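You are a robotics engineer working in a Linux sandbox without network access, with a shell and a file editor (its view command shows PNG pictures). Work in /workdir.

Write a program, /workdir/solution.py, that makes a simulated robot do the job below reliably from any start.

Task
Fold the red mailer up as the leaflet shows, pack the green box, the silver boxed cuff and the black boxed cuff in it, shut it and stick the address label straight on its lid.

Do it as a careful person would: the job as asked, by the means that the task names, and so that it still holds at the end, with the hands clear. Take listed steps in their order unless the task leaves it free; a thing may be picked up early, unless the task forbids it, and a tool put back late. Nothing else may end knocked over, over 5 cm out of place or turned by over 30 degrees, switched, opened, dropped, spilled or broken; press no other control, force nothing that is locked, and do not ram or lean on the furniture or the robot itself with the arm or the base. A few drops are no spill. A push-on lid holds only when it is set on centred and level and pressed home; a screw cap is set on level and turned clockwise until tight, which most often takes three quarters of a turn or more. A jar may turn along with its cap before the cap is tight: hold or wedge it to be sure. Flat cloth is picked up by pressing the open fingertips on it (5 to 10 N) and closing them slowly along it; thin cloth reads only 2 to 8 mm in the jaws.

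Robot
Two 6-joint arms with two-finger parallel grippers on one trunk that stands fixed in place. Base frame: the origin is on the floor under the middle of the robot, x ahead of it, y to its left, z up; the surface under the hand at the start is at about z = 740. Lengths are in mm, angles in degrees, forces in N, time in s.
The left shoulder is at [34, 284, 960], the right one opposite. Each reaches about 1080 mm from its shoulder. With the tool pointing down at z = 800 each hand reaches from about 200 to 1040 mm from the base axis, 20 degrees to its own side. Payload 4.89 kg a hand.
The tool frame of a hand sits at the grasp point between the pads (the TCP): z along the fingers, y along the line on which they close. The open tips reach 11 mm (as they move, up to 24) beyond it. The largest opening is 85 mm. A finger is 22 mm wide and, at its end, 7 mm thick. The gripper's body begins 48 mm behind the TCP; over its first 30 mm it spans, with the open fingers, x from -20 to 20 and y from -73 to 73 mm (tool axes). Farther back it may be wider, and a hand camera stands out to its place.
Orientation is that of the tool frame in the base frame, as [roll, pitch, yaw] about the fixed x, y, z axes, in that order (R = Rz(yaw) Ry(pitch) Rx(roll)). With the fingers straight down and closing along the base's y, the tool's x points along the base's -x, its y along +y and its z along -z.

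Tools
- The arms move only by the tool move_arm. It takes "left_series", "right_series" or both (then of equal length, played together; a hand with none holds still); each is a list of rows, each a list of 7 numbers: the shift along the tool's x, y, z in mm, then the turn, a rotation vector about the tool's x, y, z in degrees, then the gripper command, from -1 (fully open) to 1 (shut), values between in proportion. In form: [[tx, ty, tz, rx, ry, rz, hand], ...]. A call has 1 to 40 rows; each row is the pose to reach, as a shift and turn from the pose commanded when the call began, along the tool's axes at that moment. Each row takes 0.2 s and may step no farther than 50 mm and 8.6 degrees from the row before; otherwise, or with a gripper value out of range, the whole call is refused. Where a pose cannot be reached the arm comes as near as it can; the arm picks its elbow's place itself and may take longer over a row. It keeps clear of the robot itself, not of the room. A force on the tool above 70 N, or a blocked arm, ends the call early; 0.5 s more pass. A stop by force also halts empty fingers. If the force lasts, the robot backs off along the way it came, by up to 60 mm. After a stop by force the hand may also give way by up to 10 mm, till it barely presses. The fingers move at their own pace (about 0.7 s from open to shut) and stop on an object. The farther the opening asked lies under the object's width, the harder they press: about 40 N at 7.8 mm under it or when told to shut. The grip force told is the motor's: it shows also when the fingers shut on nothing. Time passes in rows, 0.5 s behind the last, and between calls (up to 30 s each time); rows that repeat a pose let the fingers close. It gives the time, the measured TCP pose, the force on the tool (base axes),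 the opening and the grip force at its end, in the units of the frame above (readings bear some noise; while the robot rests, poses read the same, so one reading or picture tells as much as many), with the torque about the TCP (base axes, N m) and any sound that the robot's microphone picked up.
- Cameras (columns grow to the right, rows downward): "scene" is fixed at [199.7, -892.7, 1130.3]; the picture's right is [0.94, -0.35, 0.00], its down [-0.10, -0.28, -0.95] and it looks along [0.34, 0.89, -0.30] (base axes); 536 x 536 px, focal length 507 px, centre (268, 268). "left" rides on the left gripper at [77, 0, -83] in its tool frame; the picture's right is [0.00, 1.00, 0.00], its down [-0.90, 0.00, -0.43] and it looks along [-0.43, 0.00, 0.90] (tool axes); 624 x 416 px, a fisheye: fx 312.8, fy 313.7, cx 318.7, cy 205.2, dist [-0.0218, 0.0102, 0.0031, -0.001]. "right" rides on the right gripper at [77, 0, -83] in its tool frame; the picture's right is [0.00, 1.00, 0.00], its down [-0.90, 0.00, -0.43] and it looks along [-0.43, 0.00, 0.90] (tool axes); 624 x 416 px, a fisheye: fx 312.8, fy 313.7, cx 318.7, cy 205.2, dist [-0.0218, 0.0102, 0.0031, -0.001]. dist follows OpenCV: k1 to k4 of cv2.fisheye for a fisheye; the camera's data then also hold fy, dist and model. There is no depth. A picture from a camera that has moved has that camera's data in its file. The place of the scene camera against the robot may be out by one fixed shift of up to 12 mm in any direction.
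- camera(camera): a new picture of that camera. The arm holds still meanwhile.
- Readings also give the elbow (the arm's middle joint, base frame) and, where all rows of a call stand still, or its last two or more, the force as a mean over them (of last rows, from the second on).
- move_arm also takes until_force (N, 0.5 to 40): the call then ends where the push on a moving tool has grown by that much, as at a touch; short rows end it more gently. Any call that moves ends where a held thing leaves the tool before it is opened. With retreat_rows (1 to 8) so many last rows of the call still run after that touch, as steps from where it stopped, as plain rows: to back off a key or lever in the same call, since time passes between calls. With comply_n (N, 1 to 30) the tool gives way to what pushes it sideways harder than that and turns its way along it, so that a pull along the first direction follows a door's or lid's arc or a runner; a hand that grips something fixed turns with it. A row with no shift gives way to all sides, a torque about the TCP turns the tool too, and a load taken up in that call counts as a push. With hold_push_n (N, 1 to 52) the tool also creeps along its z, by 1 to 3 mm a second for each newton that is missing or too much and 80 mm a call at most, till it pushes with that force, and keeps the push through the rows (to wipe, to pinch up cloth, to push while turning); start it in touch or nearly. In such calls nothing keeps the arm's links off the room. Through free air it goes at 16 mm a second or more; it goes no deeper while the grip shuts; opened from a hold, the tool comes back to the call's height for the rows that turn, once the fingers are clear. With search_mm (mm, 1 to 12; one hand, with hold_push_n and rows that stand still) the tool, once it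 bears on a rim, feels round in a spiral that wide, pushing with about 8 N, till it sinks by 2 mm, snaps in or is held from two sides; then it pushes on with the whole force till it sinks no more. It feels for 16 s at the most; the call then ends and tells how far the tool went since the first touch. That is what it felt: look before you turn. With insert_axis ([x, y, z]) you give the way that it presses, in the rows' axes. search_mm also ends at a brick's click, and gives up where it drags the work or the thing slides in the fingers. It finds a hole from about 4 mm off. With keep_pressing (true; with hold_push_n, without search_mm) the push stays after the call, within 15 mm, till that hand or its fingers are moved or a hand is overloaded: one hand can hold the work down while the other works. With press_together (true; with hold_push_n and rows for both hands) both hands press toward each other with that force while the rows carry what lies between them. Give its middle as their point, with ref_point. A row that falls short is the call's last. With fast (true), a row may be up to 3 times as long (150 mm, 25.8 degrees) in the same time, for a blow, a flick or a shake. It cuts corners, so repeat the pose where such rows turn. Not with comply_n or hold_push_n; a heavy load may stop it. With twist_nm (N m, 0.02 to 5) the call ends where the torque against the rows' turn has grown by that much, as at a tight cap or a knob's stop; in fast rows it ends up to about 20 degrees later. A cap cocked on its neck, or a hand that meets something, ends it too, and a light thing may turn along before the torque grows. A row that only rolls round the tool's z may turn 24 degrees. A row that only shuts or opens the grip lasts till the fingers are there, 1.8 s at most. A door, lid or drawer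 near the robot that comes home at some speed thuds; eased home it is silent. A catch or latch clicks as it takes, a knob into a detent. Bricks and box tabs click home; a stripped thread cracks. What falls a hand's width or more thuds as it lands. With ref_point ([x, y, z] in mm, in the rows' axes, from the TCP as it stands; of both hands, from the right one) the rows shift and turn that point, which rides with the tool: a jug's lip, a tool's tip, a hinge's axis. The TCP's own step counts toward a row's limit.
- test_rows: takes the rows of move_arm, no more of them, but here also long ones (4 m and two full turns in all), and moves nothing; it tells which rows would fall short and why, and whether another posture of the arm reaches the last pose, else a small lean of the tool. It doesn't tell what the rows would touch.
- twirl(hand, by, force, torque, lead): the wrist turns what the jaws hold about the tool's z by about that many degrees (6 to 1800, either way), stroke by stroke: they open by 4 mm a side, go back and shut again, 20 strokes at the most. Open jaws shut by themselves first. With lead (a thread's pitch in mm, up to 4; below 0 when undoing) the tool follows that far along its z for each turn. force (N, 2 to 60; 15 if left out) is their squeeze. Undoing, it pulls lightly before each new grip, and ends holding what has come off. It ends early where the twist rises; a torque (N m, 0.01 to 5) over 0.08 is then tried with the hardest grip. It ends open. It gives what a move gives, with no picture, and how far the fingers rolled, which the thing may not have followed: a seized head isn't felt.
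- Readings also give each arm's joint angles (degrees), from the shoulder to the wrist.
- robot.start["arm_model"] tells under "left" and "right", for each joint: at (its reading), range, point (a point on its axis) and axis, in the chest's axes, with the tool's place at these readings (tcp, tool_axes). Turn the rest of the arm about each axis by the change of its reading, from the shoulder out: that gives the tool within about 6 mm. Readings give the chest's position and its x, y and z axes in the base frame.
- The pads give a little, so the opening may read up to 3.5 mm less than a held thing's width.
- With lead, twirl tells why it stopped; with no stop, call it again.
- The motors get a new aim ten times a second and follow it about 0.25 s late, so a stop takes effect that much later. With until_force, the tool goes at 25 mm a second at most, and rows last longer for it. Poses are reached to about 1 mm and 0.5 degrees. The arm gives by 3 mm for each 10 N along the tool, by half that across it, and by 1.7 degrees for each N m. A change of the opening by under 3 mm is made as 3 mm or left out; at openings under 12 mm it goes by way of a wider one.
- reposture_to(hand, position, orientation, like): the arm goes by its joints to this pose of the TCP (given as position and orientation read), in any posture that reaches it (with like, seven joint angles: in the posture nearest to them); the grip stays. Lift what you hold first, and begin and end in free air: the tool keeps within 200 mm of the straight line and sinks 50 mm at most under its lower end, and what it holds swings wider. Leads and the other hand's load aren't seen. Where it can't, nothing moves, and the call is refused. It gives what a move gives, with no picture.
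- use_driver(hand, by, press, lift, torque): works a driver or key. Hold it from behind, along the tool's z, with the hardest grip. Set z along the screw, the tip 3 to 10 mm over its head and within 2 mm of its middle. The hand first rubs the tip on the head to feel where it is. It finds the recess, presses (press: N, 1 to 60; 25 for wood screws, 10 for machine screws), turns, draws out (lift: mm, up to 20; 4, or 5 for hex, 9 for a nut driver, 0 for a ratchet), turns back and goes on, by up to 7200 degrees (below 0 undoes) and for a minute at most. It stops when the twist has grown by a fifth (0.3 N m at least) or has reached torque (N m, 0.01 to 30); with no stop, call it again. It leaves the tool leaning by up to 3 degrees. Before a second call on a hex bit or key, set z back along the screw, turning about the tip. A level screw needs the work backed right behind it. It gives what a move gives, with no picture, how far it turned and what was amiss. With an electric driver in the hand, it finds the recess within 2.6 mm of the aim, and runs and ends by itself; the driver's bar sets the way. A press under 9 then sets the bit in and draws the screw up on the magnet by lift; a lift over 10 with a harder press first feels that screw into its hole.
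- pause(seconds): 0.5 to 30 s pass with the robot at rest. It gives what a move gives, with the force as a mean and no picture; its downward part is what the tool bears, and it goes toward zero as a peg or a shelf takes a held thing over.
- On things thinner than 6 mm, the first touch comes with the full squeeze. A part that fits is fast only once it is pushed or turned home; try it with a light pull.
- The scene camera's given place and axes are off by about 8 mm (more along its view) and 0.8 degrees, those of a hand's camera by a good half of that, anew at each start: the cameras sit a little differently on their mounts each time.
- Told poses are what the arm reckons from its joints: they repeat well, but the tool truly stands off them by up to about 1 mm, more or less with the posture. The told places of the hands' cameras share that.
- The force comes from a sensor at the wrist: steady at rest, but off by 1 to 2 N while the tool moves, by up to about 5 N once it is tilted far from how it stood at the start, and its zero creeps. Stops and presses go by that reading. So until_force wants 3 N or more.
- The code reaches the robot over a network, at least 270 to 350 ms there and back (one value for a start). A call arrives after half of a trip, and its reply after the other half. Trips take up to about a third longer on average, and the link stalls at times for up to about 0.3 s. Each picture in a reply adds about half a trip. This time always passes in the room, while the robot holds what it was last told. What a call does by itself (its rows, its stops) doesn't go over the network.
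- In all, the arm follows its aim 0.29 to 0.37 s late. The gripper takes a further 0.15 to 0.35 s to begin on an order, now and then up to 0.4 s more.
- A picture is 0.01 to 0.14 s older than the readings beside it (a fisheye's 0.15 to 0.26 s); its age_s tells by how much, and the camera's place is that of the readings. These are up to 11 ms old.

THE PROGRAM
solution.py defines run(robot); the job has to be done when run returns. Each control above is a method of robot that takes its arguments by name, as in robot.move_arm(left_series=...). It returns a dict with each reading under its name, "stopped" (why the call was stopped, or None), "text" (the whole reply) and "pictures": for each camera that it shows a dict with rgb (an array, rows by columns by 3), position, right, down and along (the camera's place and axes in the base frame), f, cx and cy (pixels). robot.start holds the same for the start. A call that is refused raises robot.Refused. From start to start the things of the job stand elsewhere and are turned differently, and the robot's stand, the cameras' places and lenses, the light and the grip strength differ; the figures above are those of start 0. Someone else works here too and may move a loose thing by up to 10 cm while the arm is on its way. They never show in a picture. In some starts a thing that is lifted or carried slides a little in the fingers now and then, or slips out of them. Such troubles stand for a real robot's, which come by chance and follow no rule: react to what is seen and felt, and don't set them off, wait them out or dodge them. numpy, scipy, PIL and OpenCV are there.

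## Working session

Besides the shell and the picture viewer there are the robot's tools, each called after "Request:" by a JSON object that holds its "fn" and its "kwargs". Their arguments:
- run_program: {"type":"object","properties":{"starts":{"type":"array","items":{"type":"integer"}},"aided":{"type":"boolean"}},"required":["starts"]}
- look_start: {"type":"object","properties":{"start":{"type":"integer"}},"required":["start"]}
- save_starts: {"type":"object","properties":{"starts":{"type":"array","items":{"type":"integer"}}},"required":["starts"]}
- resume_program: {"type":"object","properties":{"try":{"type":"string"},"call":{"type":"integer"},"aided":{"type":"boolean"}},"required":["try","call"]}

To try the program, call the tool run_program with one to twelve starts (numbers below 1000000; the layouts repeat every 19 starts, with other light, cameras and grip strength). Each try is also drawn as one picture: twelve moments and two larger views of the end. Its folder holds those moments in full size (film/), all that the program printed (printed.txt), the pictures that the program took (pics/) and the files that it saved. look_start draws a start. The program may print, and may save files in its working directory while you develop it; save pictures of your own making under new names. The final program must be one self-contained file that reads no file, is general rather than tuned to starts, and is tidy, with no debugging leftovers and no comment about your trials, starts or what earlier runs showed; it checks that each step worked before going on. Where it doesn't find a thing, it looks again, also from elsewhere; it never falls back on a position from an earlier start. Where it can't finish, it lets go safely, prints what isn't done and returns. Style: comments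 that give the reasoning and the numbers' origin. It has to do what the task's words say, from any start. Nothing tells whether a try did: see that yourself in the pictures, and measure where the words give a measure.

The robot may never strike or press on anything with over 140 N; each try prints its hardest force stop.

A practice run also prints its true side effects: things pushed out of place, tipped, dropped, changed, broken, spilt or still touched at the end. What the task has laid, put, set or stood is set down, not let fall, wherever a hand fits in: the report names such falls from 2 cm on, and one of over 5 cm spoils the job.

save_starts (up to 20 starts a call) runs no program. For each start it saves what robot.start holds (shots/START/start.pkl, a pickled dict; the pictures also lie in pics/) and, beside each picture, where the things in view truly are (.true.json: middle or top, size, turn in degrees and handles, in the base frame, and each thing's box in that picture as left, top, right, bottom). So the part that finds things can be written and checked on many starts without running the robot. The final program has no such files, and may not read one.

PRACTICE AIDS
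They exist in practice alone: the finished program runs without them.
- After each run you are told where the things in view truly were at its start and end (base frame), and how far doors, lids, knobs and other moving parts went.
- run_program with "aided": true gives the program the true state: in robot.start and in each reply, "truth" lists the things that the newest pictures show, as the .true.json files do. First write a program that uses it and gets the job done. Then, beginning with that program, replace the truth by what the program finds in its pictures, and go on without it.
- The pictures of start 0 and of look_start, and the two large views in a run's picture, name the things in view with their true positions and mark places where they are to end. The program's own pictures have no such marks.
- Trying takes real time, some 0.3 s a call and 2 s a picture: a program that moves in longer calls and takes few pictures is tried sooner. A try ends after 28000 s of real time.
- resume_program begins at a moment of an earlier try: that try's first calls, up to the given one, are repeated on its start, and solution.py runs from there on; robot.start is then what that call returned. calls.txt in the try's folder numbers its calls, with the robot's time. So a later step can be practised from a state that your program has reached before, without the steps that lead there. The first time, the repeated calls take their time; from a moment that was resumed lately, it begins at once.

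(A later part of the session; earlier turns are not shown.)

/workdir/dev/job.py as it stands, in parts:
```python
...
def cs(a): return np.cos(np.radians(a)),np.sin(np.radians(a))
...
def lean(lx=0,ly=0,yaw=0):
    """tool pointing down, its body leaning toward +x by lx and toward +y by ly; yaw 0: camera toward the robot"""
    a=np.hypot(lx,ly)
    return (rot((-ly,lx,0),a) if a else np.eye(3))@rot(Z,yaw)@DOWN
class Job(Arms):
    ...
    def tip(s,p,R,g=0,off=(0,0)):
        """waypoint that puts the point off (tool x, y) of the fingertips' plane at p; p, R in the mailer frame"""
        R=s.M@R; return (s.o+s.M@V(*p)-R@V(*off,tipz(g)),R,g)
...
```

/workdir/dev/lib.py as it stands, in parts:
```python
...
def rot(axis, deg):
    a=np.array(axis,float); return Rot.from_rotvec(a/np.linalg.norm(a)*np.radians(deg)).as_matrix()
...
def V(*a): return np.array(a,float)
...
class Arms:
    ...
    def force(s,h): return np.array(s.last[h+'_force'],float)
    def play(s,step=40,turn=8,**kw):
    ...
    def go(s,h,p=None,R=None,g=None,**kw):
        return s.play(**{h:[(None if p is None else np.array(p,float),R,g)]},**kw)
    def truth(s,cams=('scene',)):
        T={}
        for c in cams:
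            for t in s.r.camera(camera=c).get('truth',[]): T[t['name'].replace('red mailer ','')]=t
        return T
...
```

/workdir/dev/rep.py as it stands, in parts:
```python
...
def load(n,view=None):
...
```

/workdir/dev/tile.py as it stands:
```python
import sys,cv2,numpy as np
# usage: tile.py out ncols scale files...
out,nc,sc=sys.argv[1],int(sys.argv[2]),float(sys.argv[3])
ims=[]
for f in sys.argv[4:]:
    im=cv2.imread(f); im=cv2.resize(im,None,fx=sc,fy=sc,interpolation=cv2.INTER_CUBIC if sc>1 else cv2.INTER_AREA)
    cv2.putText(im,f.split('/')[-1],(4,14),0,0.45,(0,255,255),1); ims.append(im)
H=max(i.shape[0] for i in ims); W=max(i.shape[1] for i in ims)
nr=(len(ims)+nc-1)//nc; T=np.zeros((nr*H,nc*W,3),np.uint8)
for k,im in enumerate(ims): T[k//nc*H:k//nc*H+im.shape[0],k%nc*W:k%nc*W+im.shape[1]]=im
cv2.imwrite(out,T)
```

View /workdir/tmp/a.png

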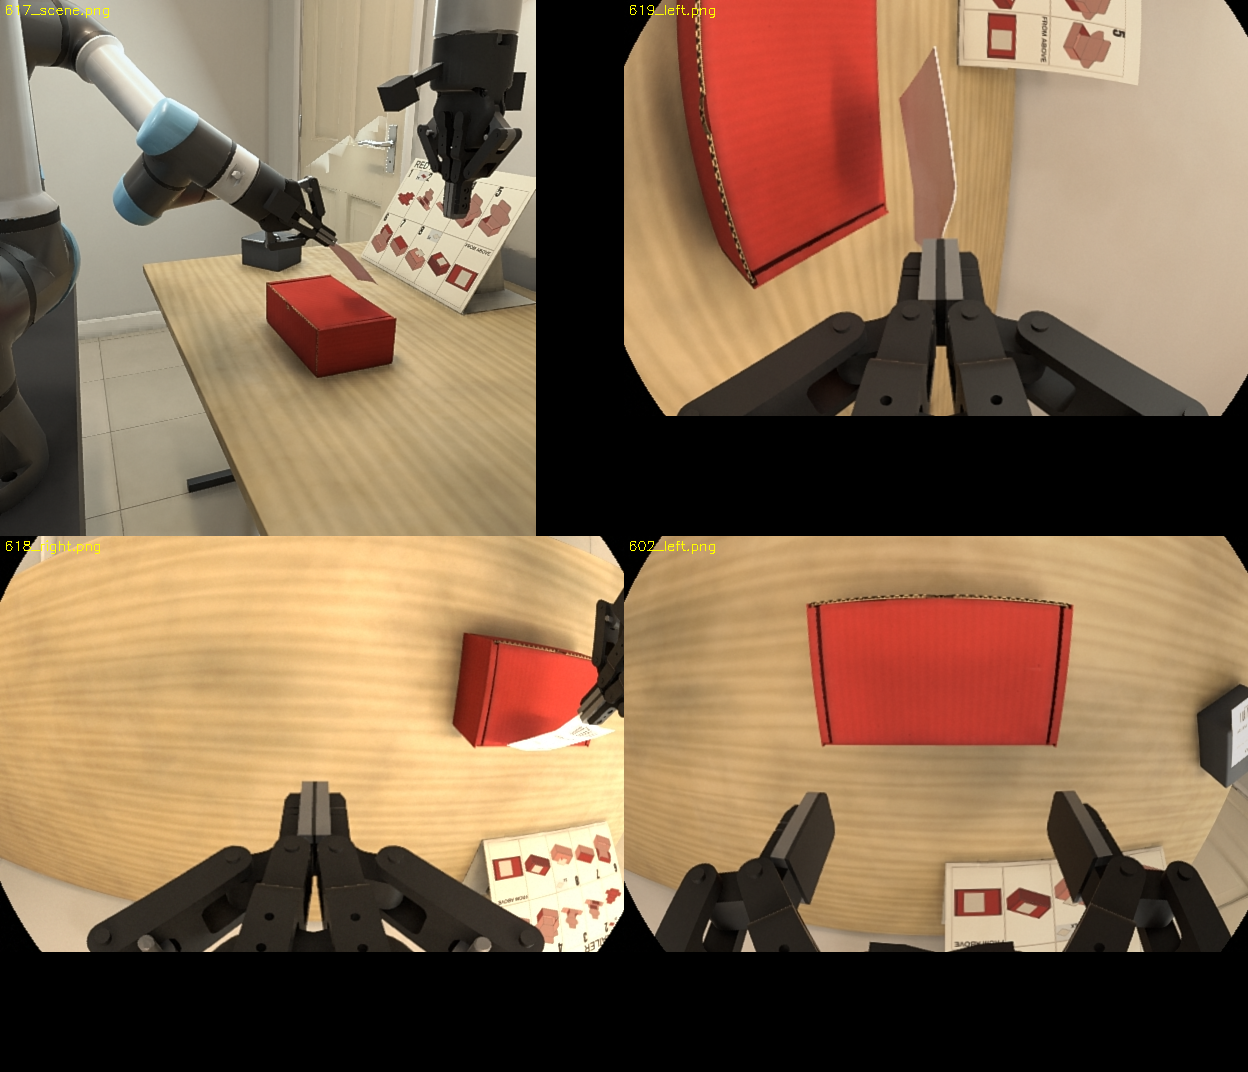

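```bash
cd /workdir; cat > tmp/e.py <<'EOF'
def run(robot,J=None):
    J=Job(robot); J.cams=('scene',); J.only=('l',)
    BO,BM=V(573,-168,740),rot(Z,-1)
    J.o,J.M=BO+BM@V(0,-24,0),BM
    def show(tag,cams=('right',)):
        T=J.truth(cams); t=T.get('address label'); f=T.get('lid')
        print(tag,J.last['time_s'],J.M.T@J.force('left'),'L',t and (J.M.T@(t['centre']-J.o),t['yaw'],t['tilt']),'F',f and (f['centre'],f['now']))
    y=-39; top=81.5
    def at(x,z,g=0,b=55,dy=0): return J.tip((x,y+dy,z),lean(-b,0,-90),g)
    def arc(a,b=55,r=21,g=0): return at(50-66.7*cs(a)[0]-r*cs(90-b)[0],top+66.7*cs(a)[1]+r*cs(90-b)[1],g,b)
    J.run('right',[J.tip((60,-110,240),lean(0,0,90),85)]); show('view')
    for a in (60,50,40,30,20,10,5,0):
        J.run('left',[arc(a)],step=5); show(str(a))
    J.run('left',[arc(0,g=16),(None,)]); show('open',('right','left','scene'))
    J.run('left',[at(-55,top+12,16)],step=5); show('back',('right','left','scene'))
    J.run('left',[at(-80,top+20,16)],step=5); show('back',('right','left','scene'))
EOF
cat dev/lib.py dev/job.py tmp/e.py > solution.py
```

```text
(no output)
```

Request:
{"fn": "resume_program", "kwargs": {"try": "054_start0", "call": 554, "aided": true}}

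```text
start 0: the program ran to its end; ended at 799 s after 30 calls; force stops 0; side effects: none; picture: runs/055_start0/film.png
truly, at the start (base frame, mm): red mailer middle [531.0, -30.0, 741.0], turned -89.0 degrees; green box middle [397.0, 284.0, 751.0], turned -23.0 degrees; red mailer inside top [535.0, -30.0, 743.0], turned -89.0 degrees; boxed cuff middle [547.0, -377.0, 774.0], turned 65.0 degrees; boxed cuff middle [730.0, -280.0, 774.0], turned -57.0 degrees; address label middle [614.0, 282.0, 815.0], turned -61.0 degrees; red mailer right inner wall middle [537.0, -268.0, 741.0], turned to 0.0 degrees (shut 90.0, open 0.0); label feeder middle [643.0, 298.0, 777.0], turned -61.0 degrees; red mailer right wall top middle [536.0, -226.0, 741.0], turned to 0.0 degrees (shut 90.0, open 0.0); red mailer left back ear middle [632.0, 113.0, 741.0], turned to 0.0 degrees (shut 90.0, open 0.0); red mailer right outer wall middle [535.0, -183.0, 741.0], turned to -0.0 degrees (shut 90.0, open 0.0); red mailer left lid wing middle [738.0, 107.0, 741.0], turned to 0.0 degrees (shut 90.0, open 0.0); red mailer left wall top middle [526.0, 166.0, 741.0], turned to 0.0 degrees (shut 90.0, open 0.0); red mailer left inner wall middle [525.0, 208.0, 741.0], turned to 0.0 degrees (shut 90.0, open 0.0); red mailer right front ear middle [430.0, -173.0, 741.0], turned to -0.0 degrees (shut 90.0, open 0.0); red mailer left outer wall middle [527.0, 123.0, 741.0], turned to -0.0 degrees (shut 90.0, open 0.0)
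truly, at the end (base frame, mm): red mailer middle [573.0, -167.0, 741.0], turned -90.0 degrees; address label middle [588.0, -211.0, 821.0], turned -106.0 degrees; red mailer front wall middle [506.0, -167.0, 781.0], turned to 89.4 degrees (shut 90.0, open 0.0); red mailer tuck flap middle [509.0, -167.0, 780.0], turned to 88.4 degrees (shut 90.0, open 0.0); red mailer right wall top middle [572.0, -278.0, 820.0], turned to 93.8 degrees (shut 90.0, open 0.0); red mailer lid middle [573.0, -167.0, 818.0], turned to 91.3 degrees (shut 90.0, open 0.0); red mailer right lid wing middle [573.0, -268.0, 788.0], turned to 93.0 degrees (shut 90.0, open 0.0); red mailer right inner wall middle [572.0, -274.0, 781.0], turned to 85.7 degrees (shut 90.0, open 0.0); red mailer right outer wall middle [572.0, -281.0, 781.0], turned to 89.7 degrees (shut 90.0, open 0.0); red mailer back wall middle [639.0, -168.0, 781.0], turned to 90.7 degrees (shut 90.0, open 0.0); red mailer left front ear middle [537.0, -57.0, 780.0], turned to 89.6 degrees (shut 90.0, open 0.0); red mailer left wall top middle [573.0, -57.0, 820.0], turned to 93.0 degrees (shut 90.0, open 0.0); red mailer left lid wing middle [575.0, -67.0, 788.0], turned to 93.3 degrees (shut 90.0, open 0.0); red mailer left inner wall middle [573.0, -61.0, 781.0], turned to 86.5 degrees (shut 90.0, open 0.0); red mailer left outer wall middle [573.0, -54.0, 781.0], turned to 89.7 degrees (shut 90.0, open 0.0)
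truly, parts that move: red mailer right inner wall turns from 90 (shut) to 0 (open) degrees: 0 at the start, 0 to 85.7 on the way, 85.7 at the end; red mailer right wall top turns from 90 (shut) to 0 (open) degrees: 0 at the start, 0 to 93.8 on the way, 93.8 at the end; red mailer left back ear turns from 90 (shut) to 0 (open) degrees: 0 at the start, 0 to 0 on the way, 0 at the end; red mailer right outer wall turns from 90 (shut) to 0 (open) degrees: -0 at the start, -0 to 89.7 on the way, 89.7 at the end; red mailer left lid wing turns from 90 (shut) to 0 (open) degrees: 0 at the start, 0 to 93.4 on the way, 93.3 at the end; red mailer left wall top turns from 90 (shut) to 0 (open) degrees: 0 at the start, 0 to 93 on the way, 93 at the end; red mailer left inner wall turns from 90 (shut) to 0 (open) degrees: 0 at the start, 0 to 86.5 on the way, 86.5 at the end; red mailer right front ear turns from 90 (shut) to 0 (open) degrees: -0 at the start, -0 to -0 on the way, -0 at the end
view 769.4 [ 0.5 -0.3  0.8] L (array([ 13.8, -19.8, 159. ]), -100.0, 52) F ([573.0, -168.0, 819.0], 90.2)
60 773.0 [-0.2 -1.   0.8] L (array([ 35.8, -19.4, 111. ]), -101.0, 50) F ([573.0, -168.0, 819.0], 90.2)
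50 775.1 [ 0.  -0.3  1.5] L (array([ 31.8, -20.5, 109. ]), -104.0, 42) F ([573.0, -168.0, 819.0], 90.2)
40 777.2 [ 0.1 -0.9  1.1] L (array([ 27.8, -20.5, 107. ]), -106.0, 33) F ([573.0, -168.0, 819.0], 90.2)
30 779.3 [-0.6 -0.8  1.2] L (array([ 24.8, -20.6, 104. ]), -107.0, 24) F ([573.0, -168.0, 819.0], 90.1)
20 781.3 [-0.6 -0.3  1.3] L (array([ 21.8, -20.6, 101. ]), -107.0, 14) F ([573.0, -168.0, 819.0], 90.1)
10 783.4 [-0.2 -0.5  1.3] L (array([ 18.8, -19.7,  96. ]), -106.0, 5) F ([573.0, -168.0, 819.0], 90.1)
5 785.3 [ 0.  -1.7  1.9] L (array([ 17.7, -18.7,  93. ]), -106.0, 1) F ([573.0, -168.0, 820.0], 89.9)
0 787.2 [-2.  -1.   6.1] L (array([ 17.7, -18.7,  90. ]), -106.0, 2) F ([573.0, -168.0, 818.0], 91.3)
open 790.1 [-0.7 -0.6  0.8] L (array([ 15.7, -18.7,  85. ]), -106.0, 2) F ([573.0, -167.0, 818.0], 91.3)
back 793.6 [ 0.3 -0.2  0.9] L (array([ 15.7, -18.7,  81. ]), -106.0, 2) F ([573.0, -167.0, 818.0], 91.3)
back 797.1 [-0.1 -0.4  0.9] L (array([ 15.7, -18.7,  81. ]), -106.0, 2) F ([573.0, -167.0, 818.0], 91.3)
```

```bash
cd /workdir; ls runs/055_start0/pics | grep png | tr '\n' ' '; P=runs/055_start0/pics; python dev/tile.py tmp/a.png 3 0.8 $(ls $P/*right.png | sed -n '1p;2p;5p;9p;10p;12p') $(ls $P/*left.png | tail -3)
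```

```text
619_right.png 622_right.png 624_right.png 626_right.png 628_right.png 630_right.png 632_right.png 634_right.png 636_right.png 638_right.png 639_left.png 640_scene.png 642_right.png 643_left.png 644_scene.png 646_right.png 647_left.png 648_scene.png 
```

View /workdir/tmp/a.png

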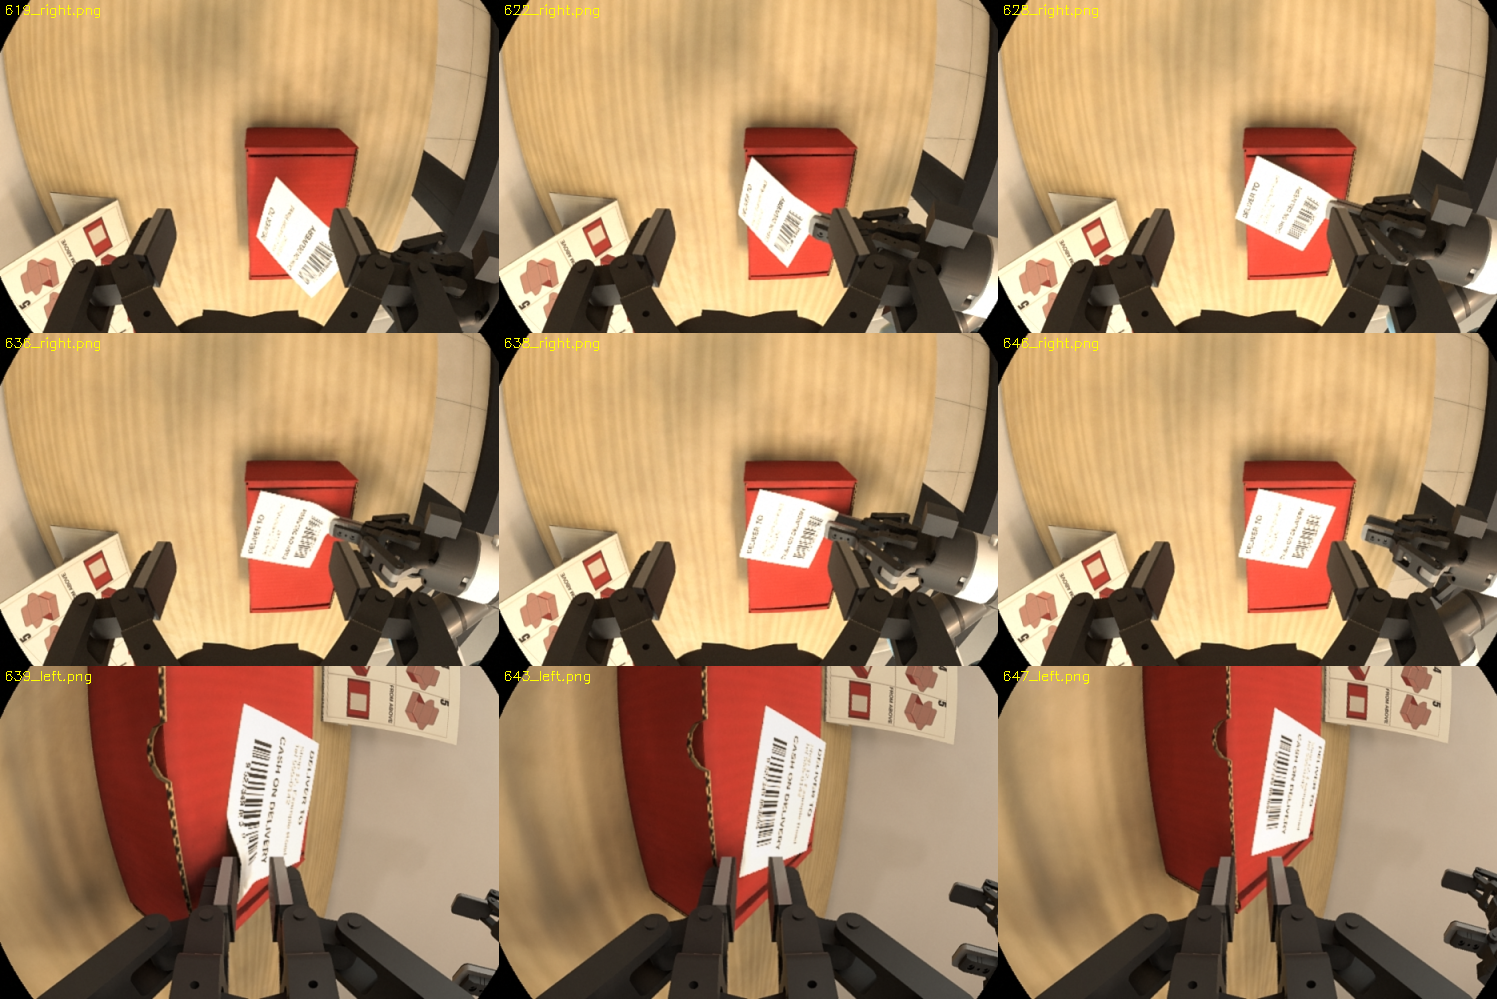

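```bash
cd /workdir; python - <<'EOF'
import json,glob
for i in range(19):
    L={}
    for f in glob.glob(f'shots/{i}/pics/*.true.json'):
        for t in json.load(open(f))['things']: L[t['name']]=t
    t=L.get('address label'); print(i,t and (t['centre'],t['yaw']),end=' | ')
EOF
cat > tmp/e.py <<'EOF'
def run(robot,J=None):
    J=Job(robot); J.cams=('left',); J.only=('l',)
    t=[t for t in robot.start['truth'] if t['name']=='address label'][0]
    J.o=V(*t['centre'][:2],740); J.M=rot(Z,t['yaw']+90); y,B=VAR[int(t['centre'][0])]; print('variant',y,B); yaw=t['yaw']
    def show(tag):
        T=J.truth(('left','scene')); t=T.get('address label'); f=T.get('label feeder')
        print(tag,J.M.T@J.force('left'),'L',J.M.T@(t['centre']-J.o),t['yaw']-yaw,t['tilt'],'F',f and ((J.M.T@(f['centre']-J.o))[:2].round(),f['tilt']),J.last['left_finger_force'])
    SG=np.sign(lean(0,0,-90)[:,1]@X)
    def at(x,z,g=0,b=55): return J.tip((x,y,z),lean(-b,0,-90),g,(0,-SG*g/2))
    def arc(b,r=11,g=0): return at(-16.7-r*cs(90-b)[0],75+r*cs(90-b)[1],g,b)
    J.play(left=[J.tip((-60,0,260),lean(0,0,0),24)]); J.go('left',None,J.M@lean(0,0,-90))
    J.run('left',[at(-87,110,24),at(-72,68,24)]); J.run('left',[at(-40,68,24)],step=10)
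    J.run('left',[arc(55,21,20),arc(40,16,16),arc(30,11,16)],step=5); show('In')
    J.run('left',[arc(30),(None,)]); show('Shut')
    J.run('left',[arc(b) for b in np.linspace(30,B,5)[1:]],step=3); show('Back'); F0=J.force('left')
    for k in range(1,16):
        J.run('left',[arc(B,11+1.5*k)]); F=J.M.T@(J.force('left')-F0); print(F.round().astype(int),end='')
        if np.linalg.norm(F)>16: break
    print(); show('Peeled')
    J.run('left',[at(10,150,0,B)],step=5); show('Up')
    J.run('left',[at(0,200,0,20),at(-27.7,200,0,75)],step=15); show('Flat')
VAR={727:(-39,0),692:(-39,-25),648:(0,-25),614:(0,0)}
EOF
cat dev/lib.py dev/job.py tmp/e.py > solution.py
```

```text
0 ([614.0, 282.0, 815.0], -61.0) | 1 ([703.0, 359.0, 815.0], -117.0) | 2 ([572.0, 269.0, 815.0], -91.0) | 3 ([727.0, 339.0, 815.0], -86.0) | 4 ([649.0, 400.0, 815.0], -108.0) | 5 ([763.0, 298.0, 815.0], -88.0) | 6 ([562.0, 357.0, 815.0], -81.0) | 7 ([608.0, 394.0, 815.0], -69.0) | 8 ([583.0, 359.0, 815.0], -103.0) | 9 ([547.0, 261.0, 815.0], -72.0) | 10 ([588.0, 347.0, 815.0], -97.0) | 11 ([692.0, 261.0, 815.0], -74.0) | 12 ([689.0, 390.0, 815.0], -84.0) | 13 ([640.0, 377.0, 815.0], -109.0) | 14 ([628.0, 382.0, 815.0], -79.0) | 15 ([648.0, 276.0, 815.0], -69.0) | 16 ([749.0, 339.0, 815.0], -126.0) | 17 ([663.0, 391.0, 815.0], -80.0) | 18 ([548.0, 310.0, 815.0], -88.0) | 
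```

Request:
{"fn": "run_program", "kwargs": {"starts": [3,11,15,0], "aided": true}}

```text
start 3: the program ran to its end; ended at 47 s after 36 calls; force stops 0; side effects: po label is still touched; picture: runs/056_start3/film.png
truly, at the start (base frame, mm): red mailer middle [439.0, 45.0, 741.0], turned -102.0 degrees; green box middle [515.0, 413.0, 751.0], turned -2.0 degrees; red mailer inside top [443.0, 45.0, 743.0], turned -102.0 degrees; boxed cuff middle [692.0, -239.0, 774.0], turned -17.0 degrees; boxed cuff middle [536.0, -299.0, 774.0], turned -179.0 degrees; address label middle [727.0, 339.0, 815.0], turned -86.0 degrees; label feeder middle [760.0, 341.0, 777.0], turned -86.0 degrees; red mailer right lid wing middle [618.0, -127.0, 741.0], turned to 0.0 degrees (shut 90.0, open 0.0); red mailer right back ear middle [513.0, -113.0, 741.0], turned to 0.0 degrees (shut 90.0, open 0.0); red mailer left lid wing middle [672.0, 132.0, 741.0], turned to 0.0 degrees (shut 90.0, open 0.0); red mailer left back ear middle [570.0, 161.0, 741.0], turned to 0.0 degrees (shut 90.0, open 0.0); red mailer lid middle [645.0, 3.0, 741.0], turned to -0.0 degrees (shut 90.0, open 0.0); red mailer left inner wall middle [487.0, 279.0, 741.0], turned to 0.0 degrees (shut 90.0, open 0.0); red mailer right wall top middle [399.0, -146.0, 741.0], turned to 0.0 degrees (shut 90.0, open 0.0); red mailer right outer wall middle [408.0, -104.0, 741.0], turned to -0.0 degrees (shut 90.0, open 0.0); red mailer back wall middle [543.0, 24.0, 741.0], turned to -0.0 degrees (shut 90.0, open 0.0)
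truly, at the end (base frame, mm): red mailer middle [439.0, 45.0, 741.0], turned -102.0 degrees; green box middle [515.0, 413.0, 751.0], turned -2.0 degrees; red mailer inside top [443.0, 45.0, 743.0], turned -102.0 degrees; boxed cuff middle [692.0, -239.0, 774.0], turned -17.0 degrees; boxed cuff middle [536.0, -299.0, 774.0], turned -179.0 degrees; address label middle [723.0, 344.0, 921.0], turned -68.0 degrees; label feeder middle [760.0, 341.0, 777.0], turned -86.0 degrees; red mailer left lid wing middle [672.0, 132.0, 741.0], turned to 0.0 degrees (shut 90.0, open 0.0); red mailer left back ear middle [570.0, 161.0, 741.0], turned to 0.0 degrees (shut 90.0, open 0.0); red mailer left inner wall middle [487.0, 279.0, 741.0], turned to 0.0 degrees (shut 90.0, open 0.0); red mailer right lid wing middle [618.0, -127.0, 741.0], turned to 0.0 degrees (shut 90.0, open 0.0); red mailer left wall top middle [479.0, 237.0, 741.0], turned to 0.0 degrees (shut 90.0, open 0.0); red mailer right back ear middle [513.0, -113.0, 741.0], turned to 0.0 degrees (shut 90.0, open 0.0); red mailer left outer wall middle [470.0, 195.0, 741.0], turned to -0.0 degrees (shut 90.0, open 0.0); red mailer lid middle [645.0, 3.0, 741.0], turned to -0.0 degrees (shut 90.0, open 0.0); red mailer right wall top middle [399.0, -146.0, 741.0], turned to 0.0 degrees (shut 90.0, open 0.0)
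truly, parts that move: red mailer right lid wing turns from 90 (shut) to 0 (open) degrees: 0 at the start, 0 to 0 on the way, 0 at the end; red mailer right back ear turns from 90 (shut) to 0 (open) degrees: 0 at the start, 0 to 0 on the way, 0 at the end; red mailer left lid wing turns from 90 (shut) to 0 (open) degrees: 0 at the start, 0 to 0 on the way, 0 at the end; red mailer left back ear turns from 90 (shut) to 0 (open) degrees: 0 at the start, 0 to 0 on the way, 0 at the end; red mailer lid turns from 90 (shut) to 0 (open) degrees: -0 at the start, -0 to -0 on the way, -0 at the end; red mailer left inner wall turns from 90 (shut) to 0 (open) degrees: 0 at the start, 0 to 0 on the way, 0 at the end; red mailer right wall top turns from 90 (shut) to 0 (open) degrees: 0 at the start, 0 to 0 on the way, 0 at the end; red mailer right outer wall turns from 90 (shut) to 0 (open) degrees: -0 at the start, -0 to -0 on the way, -0 at the end
variant -39 0
In [ 2.2  1.  -0.8] L [ 0.  0. 89.] 0.0 0 F (array([33., -0.]), 0) 0.0
Shut [ 1.2  1.4 -0.3] L [ 0.  0. 89.] 0.0 0 F (array([33., -0.]), 0) 28.7
Back [-1.2  0.6  1.3] L [ 0.1  1.  92. ] 0.0 0 F (array([33., -0.]), 0) 28.5
[ 1  1 -2][ 1  1 -5][ 1  1 -4][ 1  1 -4][ 1  1 -5][ 0  0 -2][ 0  0 -2][ 0  0 -2][ 0  0 -2][ 1  0 -2][ 1  0 -3][ 1  0 -3][ 1  0 -2][ 1  0 -2][ 0  0 -2]
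Peeled [-0.7  0.1 -1. ] L [ 0.  0. 98.] 0.0 25 F (array([33., -0.]), 0) 28.1
Up [-0.1  0.4  0. ] L [ 21.5   6.5 123. ] 1.0 57 F (array([33., -0.]), 0) 28.8
Flat [ 5.5 -1.2 -2.1] L [ -3.6   5.3 181. ] 18.0 36 F (array([33., -0.]), 0) 28.4

start 11: the program ran to its end; ended at 48 s after 36 calls; force stops 0; side effects: po label is still touched; picture: runs/056_start11/film.png
truly, at the start (base frame, mm): red mailer middle [437.0, -4.0, 741.0], turned -101.0 degrees; green box middle [396.0, 329.0, 751.0], turned 152.0 degrees; red mailer inside top [441.0, -5.0, 743.0], turned -101.0 degrees; boxed cuff middle [596.0, -295.0, 774.0], turned 2.0 degrees; boxed cuff middle [716.0, -250.0, 774.0], turned 167.0 degrees; address label middle [692.0, 261.0, 815.0], turned -74.0 degrees; red mailer right lid wing middle [619.0, -174.0, 741.0], turned to 0.0 degrees (shut 90.0, open 0.0); red mailer right back ear middle [513.0, -162.0, 741.0], turned to 0.0 degrees (shut 90.0, open 0.0); label feeder middle [724.0, 270.0, 777.0], turned -74.0 degrees; red mailer left inner wall middle [482.0, 229.0, 741.0], turned to 0.0 degrees (shut 90.0, open 0.0); red mailer left wall top middle [474.0, 188.0, 741.0], turned to 0.0 degrees (shut 90.0, open 0.0); red mailer left back ear middle [567.0, 113.0, 741.0], turned to 0.0 degrees (shut 90.0, open 0.0); red mailer left outer wall middle [466.0, 146.0, 741.0], turned to -0.0 degrees (shut 90.0, open 0.0); red mailer right outer wall middle [408.0, -155.0, 741.0], turned to -0.0 degrees (shut 90.0, open 0.0); red mailer right wall top middle [400.0, -197.0, 741.0], turned to 0.0 degrees (shut 90.0, open 0.0); red mailer lid middle [644.0, -44.0, 741.0], turned to -0.0 degrees (shut 90.0, open 0.0)
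truly, at the end (base frame, mm): red mailer middle [437.0, -4.0, 741.0], turned -101.0 degrees; green box middle [396.0, 329.0, 751.0], turned 152.0 degrees; red mailer inside top [441.0, -5.0, 743.0], turned -101.0 degrees; boxed cuff middle [596.0, -295.0, 774.0], turned 2.0 degrees; boxed cuff middle [716.0, -250.0, 774.0], turned 167.0 degrees; address label middle [702.0, 262.0, 916.0], turned -68.0 degrees; label feeder middle [724.0, 270.0, 777.0], turned -74.0 degrees; red mailer left lid wing middle [669.0, 85.0, 741.0], turned to 0.0 degrees (shut 90.0, open 0.0); red mailer left back ear middle [567.0, 113.0, 741.0], turned to 0.0 degrees (shut 90.0, open 0.0); red mailer left inner wall middle [482.0, 229.0, 741.0], turned to 0.0 degrees (shut 90.0, open 0.0); red mailer left wall top middle [474.0, 188.0, 741.0], turned to 0.0 degrees (shut 90.0, open 0.0); red mailer right lid wing middle [619.0, -174.0, 741.0], turned to 0.0 degrees (shut 90.0, open 0.0); red mailer right back ear middle [513.0, -162.0, 741.0], turned to 0.0 degrees (shut 90.0, open 0.0); red mailer left outer wall middle [466.0, 146.0, 741.0], turned to -0.0 degrees (shut 90.0, open 0.0); red mailer right outer wall middle [408.0, -155.0, 741.0], turned to -0.0 degrees (shut 90.0, open 0.0); red mailer right wall top middle [400.0, -197.0, 741.0], turned to 0.0 degrees (shut 90.0, open 0.0)
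truly, parts that move: red mailer right lid wing turns from 90 (shut) to 0 (open) degrees: 0 at the start, 0 to 0 on the way, 0 at the end; red mailer right back ear turns from 90 (shut) to 0 (open) degrees: 0 at the start, 0 to 0 on the way, 0 at the end; red mailer left inner wall turns from 90 (shut) to 0 (open) degrees: 0 at the start, 0 to 0 on the way, 0 at the end; red mailer left wall top turns from 90 (shut) to 0 (open) degrees: 0 at the start, 0 to 0 on the way, 0 at the end; red mailer left back ear turns from 90 (shut) to 0 (open) degrees: 0 at the start, 0 to 0 on the way, 0 at the end; red mailer left outer wall turns from 90 (shut) to 0 (open) degrees: -0 at the start, -0 to -0 on the way, -0 at the end; red mailer right outer wall turns from 90 (shut) to 0 (open) degrees: -0 at the start, -0 to -0 on the way, -0 at the end; red mailer right wall top turns from 90 (shut) to 0 (open) degrees: 0 at the start, 0 to 0 on the way, 0 at the end
variant -39 -25
In [ 1.1 -0.1  0.2] L [ 0.6  1.9 90. ] 0.0 0 F (array([33., -0.]), 0) 0.0
Shut [-0.   0.3  0.7] L [ 0.6  1.9 89. ] 0.0 0 F (array([33., -0.]), 0) 26.4
Back [-2.2 -0.8  1.9] L [ 1.1  3.8 90. ] 0.0 0 F (array([33., -0.]), 0) 26.4
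[-2  0  0][-2  2 -2][-3  0 -2][-2  1 -2][-3  0 -2][-1  1 -2][-3  2 -2][-2  0 -2][-3  0 -2][-3  2 -2][-3  1 -2][-3  1 -2][-2  1 -2][-2  1 -3][-1  0 -2]
Peeled [-3.2 -0.3 -0.5] L [ 1.1  3.8 92. ] 0.0 9 F (array([33., -0.]), 0) 26.6
Up [-0.6 -0.2 -0.5] L [ 11.3   3.  115. ] 0.0 54 F (array([33., -0.]), 0) 26.0
Flat [2.8 0.4 0.9] L [  9.9  -1.8 176. ] 6.0 37 F (array([33., -0.]), 0) 26.3

start 15: the program crashed; ended at 40 s after 31 calls; force stops 0; side effects: none; picture: runs/056_start15/film.png
truly, at the start (base frame, mm): red mailer middle [425.0, 14.0, 741.0], turned -80.0 degrees; green box middle [415.0, 380.0, 751.0], turned -72.0 degrees; red mailer inside top [429.0, 14.0, 743.0], turned -80.0 degrees; boxed cuff middle [688.0, -419.0, 774.0], turned 96.0 degrees; boxed cuff middle [712.0, -228.0, 774.0], turned -120.0 degrees; address label middle [648.0, 276.0, 815.0], turned -69.0 degrees; label feeder middle [679.0, 288.0, 777.0], turned -69.0 degrees; red mailer left lid wing middle [609.0, 181.0, 741.0], turned to 0.0 degrees (shut 90.0, open 0.0); red mailer left back ear middle [503.0, 170.0, 741.0], turned to 0.0 degrees (shut 90.0, open 0.0); red mailer lid middle [632.0, 51.0, 741.0], turned to -0.0 degrees (shut 90.0, open 0.0); red mailer tuck flap middle [732.0, 69.0, 741.0], turned to -0.0 degrees (shut 90.0, open 0.0); red mailer back wall middle [530.0, 33.0, 741.0], turned to -0.0 degrees (shut 90.0, open 0.0); red mailer left outer wall middle [398.0, 164.0, 741.0], turned to -0.0 degrees (shut 90.0, open 0.0); red mailer left wall top middle [390.0, 206.0, 741.0], turned to 0.0 degrees (shut 90.0, open 0.0); red mailer left inner wall middle [383.0, 248.0, 741.0], turned to 0.0 degrees (shut 90.0, open 0.0); red mailer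 right inner wall middle [468.0, -221.0, 741.0], turned to 0.0 degrees (shut 90.0, open 0.0)
truly, at the end (base frame, mm): red mailer middle [425.0, 14.0, 741.0], turned -80.0 degrees; green box middle [415.0, 380.0, 751.0], turned -72.0 degrees; red mailer inside top [429.0, 14.0, 743.0], turned -80.0 degrees; boxed cuff middle [688.0, -419.0, 774.0], turned 96.0 degrees; boxed cuff middle [712.0, -228.0, 774.0], turned -120.0 degrees; address label middle [649.0, 276.0, 815.0], turned -69.0 degrees; label feeder middle [679.0, 288.0, 777.0], turned -69.0 degrees; red mailer left lid wing middle [609.0, 181.0, 741.0], turned to 0.0 degrees (shut 90.0, open 0.0); red mailer left back ear middle [503.0, 170.0, 741.0], turned to 0.0 degrees (shut 90.0, open 0.0); red mailer tuck flap middle [732.0, 69.0, 741.0], turned to -0.0 degrees (shut 90.0, open 0.0); red mailer lid middle [632.0, 51.0, 741.0], turned to -0.0 degrees (shut 90.0, open 0.0); red mailer left inner wall middle [383.0, 248.0, 741.0], turned to 0.0 degrees (shut 90.0, open 0.0); red mailer left wall top middle [390.0, 206.0, 741.0], turned to 0.0 degrees (shut 90.0, open 0.0); red mailer back wall middle [530.0, 33.0, 741.0], turned to -0.0 degrees (shut 90.0, open 0.0); red mailer left outer wall middle [398.0, 164.0, 741.0], turned to -0.0 degrees (shut 90.0, open 0.0); red mailer right inner wall middle [468.0, -221.0, 741.0], turned to 0.0 degrees (shut 90.0, open 0.0)
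truly, parts that move: red mailer left lid wing turns from 90 (shut) to 0 (open) degrees: 0 at the start, 0 to 0 on the way, 0 at the end; red mailer left back ear turns from 90 (shut) to 0 (open) degrees: 0 at the start, 0 to 0 on the way, 0 at the end; red mailer lid turns from 90 (shut) to 0 (open) degrees: -0 at the start, -0 to -0 on the way, -0 at the end; red mailer tuck flap turns from 90 (shut) to 0 (open) degrees: -0 at the start, -0 to -0 on the way, -0 at the end; red mailer back wall turns from 90 (shut) to 0 (open) degrees: -0 at the start, -0 to -0 on the way, -0 at the end; red mailer left outer wall turns from 90 (shut) to 0 (open) degrees: -0 at the start, -0 to -0 on the way, -0 at the end; red mailer left wall top turns from 90 (shut) to 0 (open) degrees: 0 at the start, 0 to 0 on the way, 0 at the end; red mailer left inner wall turns from 90 (shut) to 0 (open) degrees: 0 at the start, 0 to 0 on the way, 0 at the end
variant 0 -25
In [ 0.2 -0.4 -0.2] L [ 0.  0. 89.] 0.0 0 F (array([33.,  0.]), 0) 0.0
Shut [1.5 0.3 0.7] L [ 0.  0. 89.] 0.0 0 F (array([33.,  0.]), 0) 37.4
Back [ 1.1 -0.1  2.4] L [ 0.  0. 90.] 0.0 0 F (array([33.,  0.]), 0) 37.4
[-2  0 -2][-4  0 -3][-4  1 -4][-4  0 -4][-4  1 -4][-5  1 -4][-5  0 -3][-5  1 -4][-4 -1 -4][-4  0 -4][-3  1 -4][-4  1 -5][-3 -1 -5][-3  2 -4][-4  1 -6]
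Peeled [-3.   0.6 -4.1] L [ 0.  0. 90.] 0.0 0 F (array([33.,  0.]), 0) 36.7
Traceback (most recent call last):
  File "solution.py", line 309, in run
    J.run('left',[at(10,150,0,B)],step=5); show('Up')
    ~~~~~^^^^^^^^^^^^^^^^^^^^^^^^^^^^^^^^
  File "solution.py", line 95, in run
    def run(s,h,ws,**kw): return s.play(**{h:ws},**kw)
                                 ~~~~~~^^^^^^^^^^^^^^^
  File "solution.py", line 56, in play
    if 'as much as was asked' not in s.last['stopped']: raise RuntimeError(s.last['stopped'])
                                                        ^^^^^^^^^^^^^^^^^^^^^^^^^^^^^^^^^^^^^
RuntimeError: stopped in row 4 (left hand): the held thing left the tool; the commanded pose is now the measured one

start 0: the program crashed; ended at 40 s after 31 calls; force stops 0; side effects: none; picture: runs/056_start0/film.png
truly, at the start (base frame, mm): red mailer middle [531.0, -30.0, 741.0], turned -89.0 degrees; green box middle [397.0, 284.0, 751.0], turned -23.0 degrees; red mailer inside top [535.0, -30.0, 743.0], turned -89.0 degrees; boxed cuff middle [547.0, -377.0, 774.0], turned 65.0 degrees; boxed cuff middle [730.0, -280.0, 774.0], turned -57.0 degrees; address label middle [614.0, 282.0, 815.0], turned -61.0 degrees; red mailer right inner wall middle [537.0, -268.0, 741.0], turned to 0.0 degrees (shut 90.0, open 0.0); label feeder middle [643.0, 298.0, 777.0], turned -61.0 degrees; red mailer right wall top middle [536.0, -226.0, 741.0], turned to 0.0 degrees (shut 90.0, open 0.0); red mailer left back ear middle [632.0, 113.0, 741.0], turned to 0.0 degrees (shut 90.0, open 0.0); red mailer right outer wall middle [535.0, -183.0, 741.0], turned to -0.0 degrees (shut 90.0, open 0.0); red mailer left lid wing middle [738.0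, 107.0, 741.0], turned to 0.0 degrees (shut 90.0, open 0.0); red mailer left wall top middle [526.0, 166.0, 741.0], turned to 0.0 degrees (shut 90.0, open 0.0); red mailer left inner wall middle [525.0, 208.0, 741.0], turned to 0.0 degrees (shut 90.0, open 0.0); red mailer right front ear middle [430.0, -173.0, 741.0], turned to -0.0 degrees (shut 90.0, open 0.0); red mailer left outer wall middle [527.0, 123.0, 741.0], turned to -0.0 degrees (shut 90.0, open 0.0)
truly, at the end (base frame, mm): red mailer middle [531.0, -30.0, 741.0], turned -89.0 degrees; green box middle [397.0, 284.0, 751.0], turned -23.0 degrees; red mailer inside top [535.0, -30.0, 743.0], turned -89.0 degrees; boxed cuff middle [547.0, -377.0, 774.0], turned 65.0 degrees; boxed cuff middle [730.0, -280.0, 774.0], turned -57.0 degrees; address label middle [614.0, 282.0, 815.0], turned -61.0 degrees; label feeder middle [643.0, 298.0, 777.0], turned -61.0 degrees; red mailer left inner wall middle [525.0, 208.0, 741.0], turned to 0.0 degrees (shut 90.0, open 0.0); red mailer left wall top middle [526.0, 166.0, 741.0], turned to 0.0 degrees (shut 90.0, open 0.0); red mailer left back ear middle [632.0, 113.0, 741.0], turned to 0.0 degrees (shut 90.0, open 0.0); red mailer left outer wall middle [527.0, 123.0, 741.0], turned to -0.0 degrees (shut 90.0, open 0.0); red mailer left lid wing middle [738.0, 107.0, 741.0], turned to 0.0 degrees (shut 90.0, open 0.0); red mailer right inner wall middle [537.0, -268.0, 741.0], turned to 0.0 degrees (shut 90.0, open 0.0); red mailer right wall top middle [536.0, -226.0, 741.0], turned to 0.0 degrees (shut 90.0, open 0.0); red mailer left front ear middle [423.0, 108.0, 741.0], turned to -0.0 degrees (shut 90.0, open 0.0); red mailer right outer wall middle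 [535.0, -183.0, 741.0], turned to -0.0 degrees (shut 90.0, open 0.0)
truly, parts that move: red mailer right inner wall turns from 90 (shut) to 0 (open) degrees: 0 at the start, 0 to 0 on the way, 0 at the end; red mailer right wall top turns from 90 (shut) to 0 (open) degrees: 0 at the start, 0 to 0 on the way, 0 at the end; red mailer left back ear turns from 90 (shut) to 0 (open) degrees: 0 at the start, 0 to 0 on the way, 0 at the end; red mailer right outer wall turns from 90 (shut) to 0 (open) degrees: -0 at the start, -0 to -0 on the way, -0 at the end; red mailer left lid wing turns from 90 (shut) to 0 (open) degrees: 0 at the start, 0 to 0 on the way, 0 at the end; red mailer left wall top turns from 90 (shut) to 0 (open) degrees: 0 at the start, 0 to 0 on the way, 0 at the end; red mailer left inner wall turns from 90 (shut) to 0 (open) degrees: 0 at the start, 0 to 0 on the way, 0 at the end; red mailer right front ear turns from 90 (shut) to 0 (open) degrees: -0 at the start, -0 to -0 on the way, -0 at the end
variant 0 0
In [-0.9 -0.6  0.9] L [ 0.  0. 89.] 0.0 0 F (array([33., -0.]), 0) 0.1
Shut [-1.1 -1.2  0.7] L [ 0.  0. 89.] 0.0 0 F (array([33., -0.]), 0) 32.3
Back [-0.2  0.2  1. ] L [ 0.  0. 92.] 0.0 0 F (array([33., -0.]), 0) 32.7
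[ 0  0 -3][ 0  0 -4][ 0  0 -4][ 0  0 -4][ 0  0 -3][ 0  0 -4][ 0  0 -4][ 0  0 -4][ 0 -1 -4][ 0  0 -4][ 0  0 -3][ 0  0 -4][ 0  0 -4][ 0  0 -4][ 0 -1 -7]
Peeled [-0.1 -1.  -6.1] L [ 0.  0. 75.] 0.0 0 F (array([33., -0.]), 0) 31.2
Traceback (most recent call last):
  File "solution.py", line 309, in run
    J.run('left',[at(10,150,0,B)],step=5); show('Up')
    ~~~~~^^^^^^^^^^^^^^^^^^^^^^^^^^^^^^^^
  File "solution.py", line 95, in run
    def run(s,h,ws,**kw): return s.play(**{h:ws},**kw)
                                 ~~~~~~^^^^^^^^^^^^^^^
  File "solution.py", line 56, in play
    if 'as much as was asked' not in s.last['stopped']: raise RuntimeError(s.last['stopped'])
                                                        ^^^^^^^^^^^^^^^^^^^^^^^^^^^^^^^^^^^^^
RuntimeError: stopped in row 1 (left hand): the held thing left the tool; the commanded pose is now the measured one
```

```bash
cd /workdir; cat > tmp/e.py <<'EOF'
def run(robot,J=None):
    J=Job(robot); J.cams=('left',); J.only=('l',)
    t=[t for t in robot.start['truth'] if t['name']=='address label'][0]
    J.o=V(*t['centre'][:2],740); J.M=rot(Z,t['yaw']+90); y,B,D,v=VAR[int(t['centre'][0])]; print('variant',y,B,D,v); yaw=t['yaw']
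    def show(tag,cams=('left','scene')):
        T=J.truth(cams); t=T.get('address label'); f=T.get('label feeder')
        print(tag,J.M.T@J.force('left'),'L',J.M.T@(t['centre']-J.o),t['yaw']-yaw,t['tilt'],'F',f and ((J.M.T@(f['centre']-J.o))[:2].round(),f['tilt']),J.last['left_finger_force'])
    SG=np.sign(lean(0,0,-90)[:,1]@X)
    def at(x,z,g=0,b=55): return J.tip((x,y,z),lean(-b,0,-90),g,(0,-SG*g/2))
    def arc(b,r=11,g=0,s=0): return at(-16.7-r*cs(90-b)[0]+s*cs(D)[1],75+r*cs(90-b)[1]+s*cs(D)[0],g,b)
    J.play(left=[J.tip((-60,0,260),lean(0,0,0),24)]); J.go('left',None,J.M@lean(0,0,-90))
    J.run('left',[at(-87,110,24),at(-72,68,24)]); J.run('left',[at(-40,68,24)],step=10)
    J.run('left',[arc(55,21,20),arc(40,16,16),arc(30,11,16)],step=5)
    J.run('left',[arc(30),(None,)])
    J.run('left',[arc(b) for b in np.linspace(30,B,5)[1:]],step=3); show('Back')
    J.run('left',[arc(B,s=16)],step=v); show('16')
    J.run('left',[arc(B,s=35)],step=v); show('35')
    J.run('left',[at(10,150,0,B)],step=5); show('Up')
    J.run('left',[at(0,200,0,20),at(-27.7,200,0,65)],step=15)
    J.o,J.M=V(540,-170,740),np.eye(3); yaw=-90
    J.run('right',[J.tip((30,-150,260),lean(0,0,90),85)])
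    J.run('left',[at(-27.7,200,0,65),at(-27.7,140,0,80)],step=30,turn=5); show('Over',('right',))
VAR={727:(-39,0,0,2),692:(-39,-25,25,2),648:(-39,-25,45,1),614:(-39,20,0,2),689:(-39,0,20,2),628:(-39,-25,0,4)}
EOF
cat dev/lib.py dev/job.py tmp/e.py > solution.py
```

```text
(no output)
```

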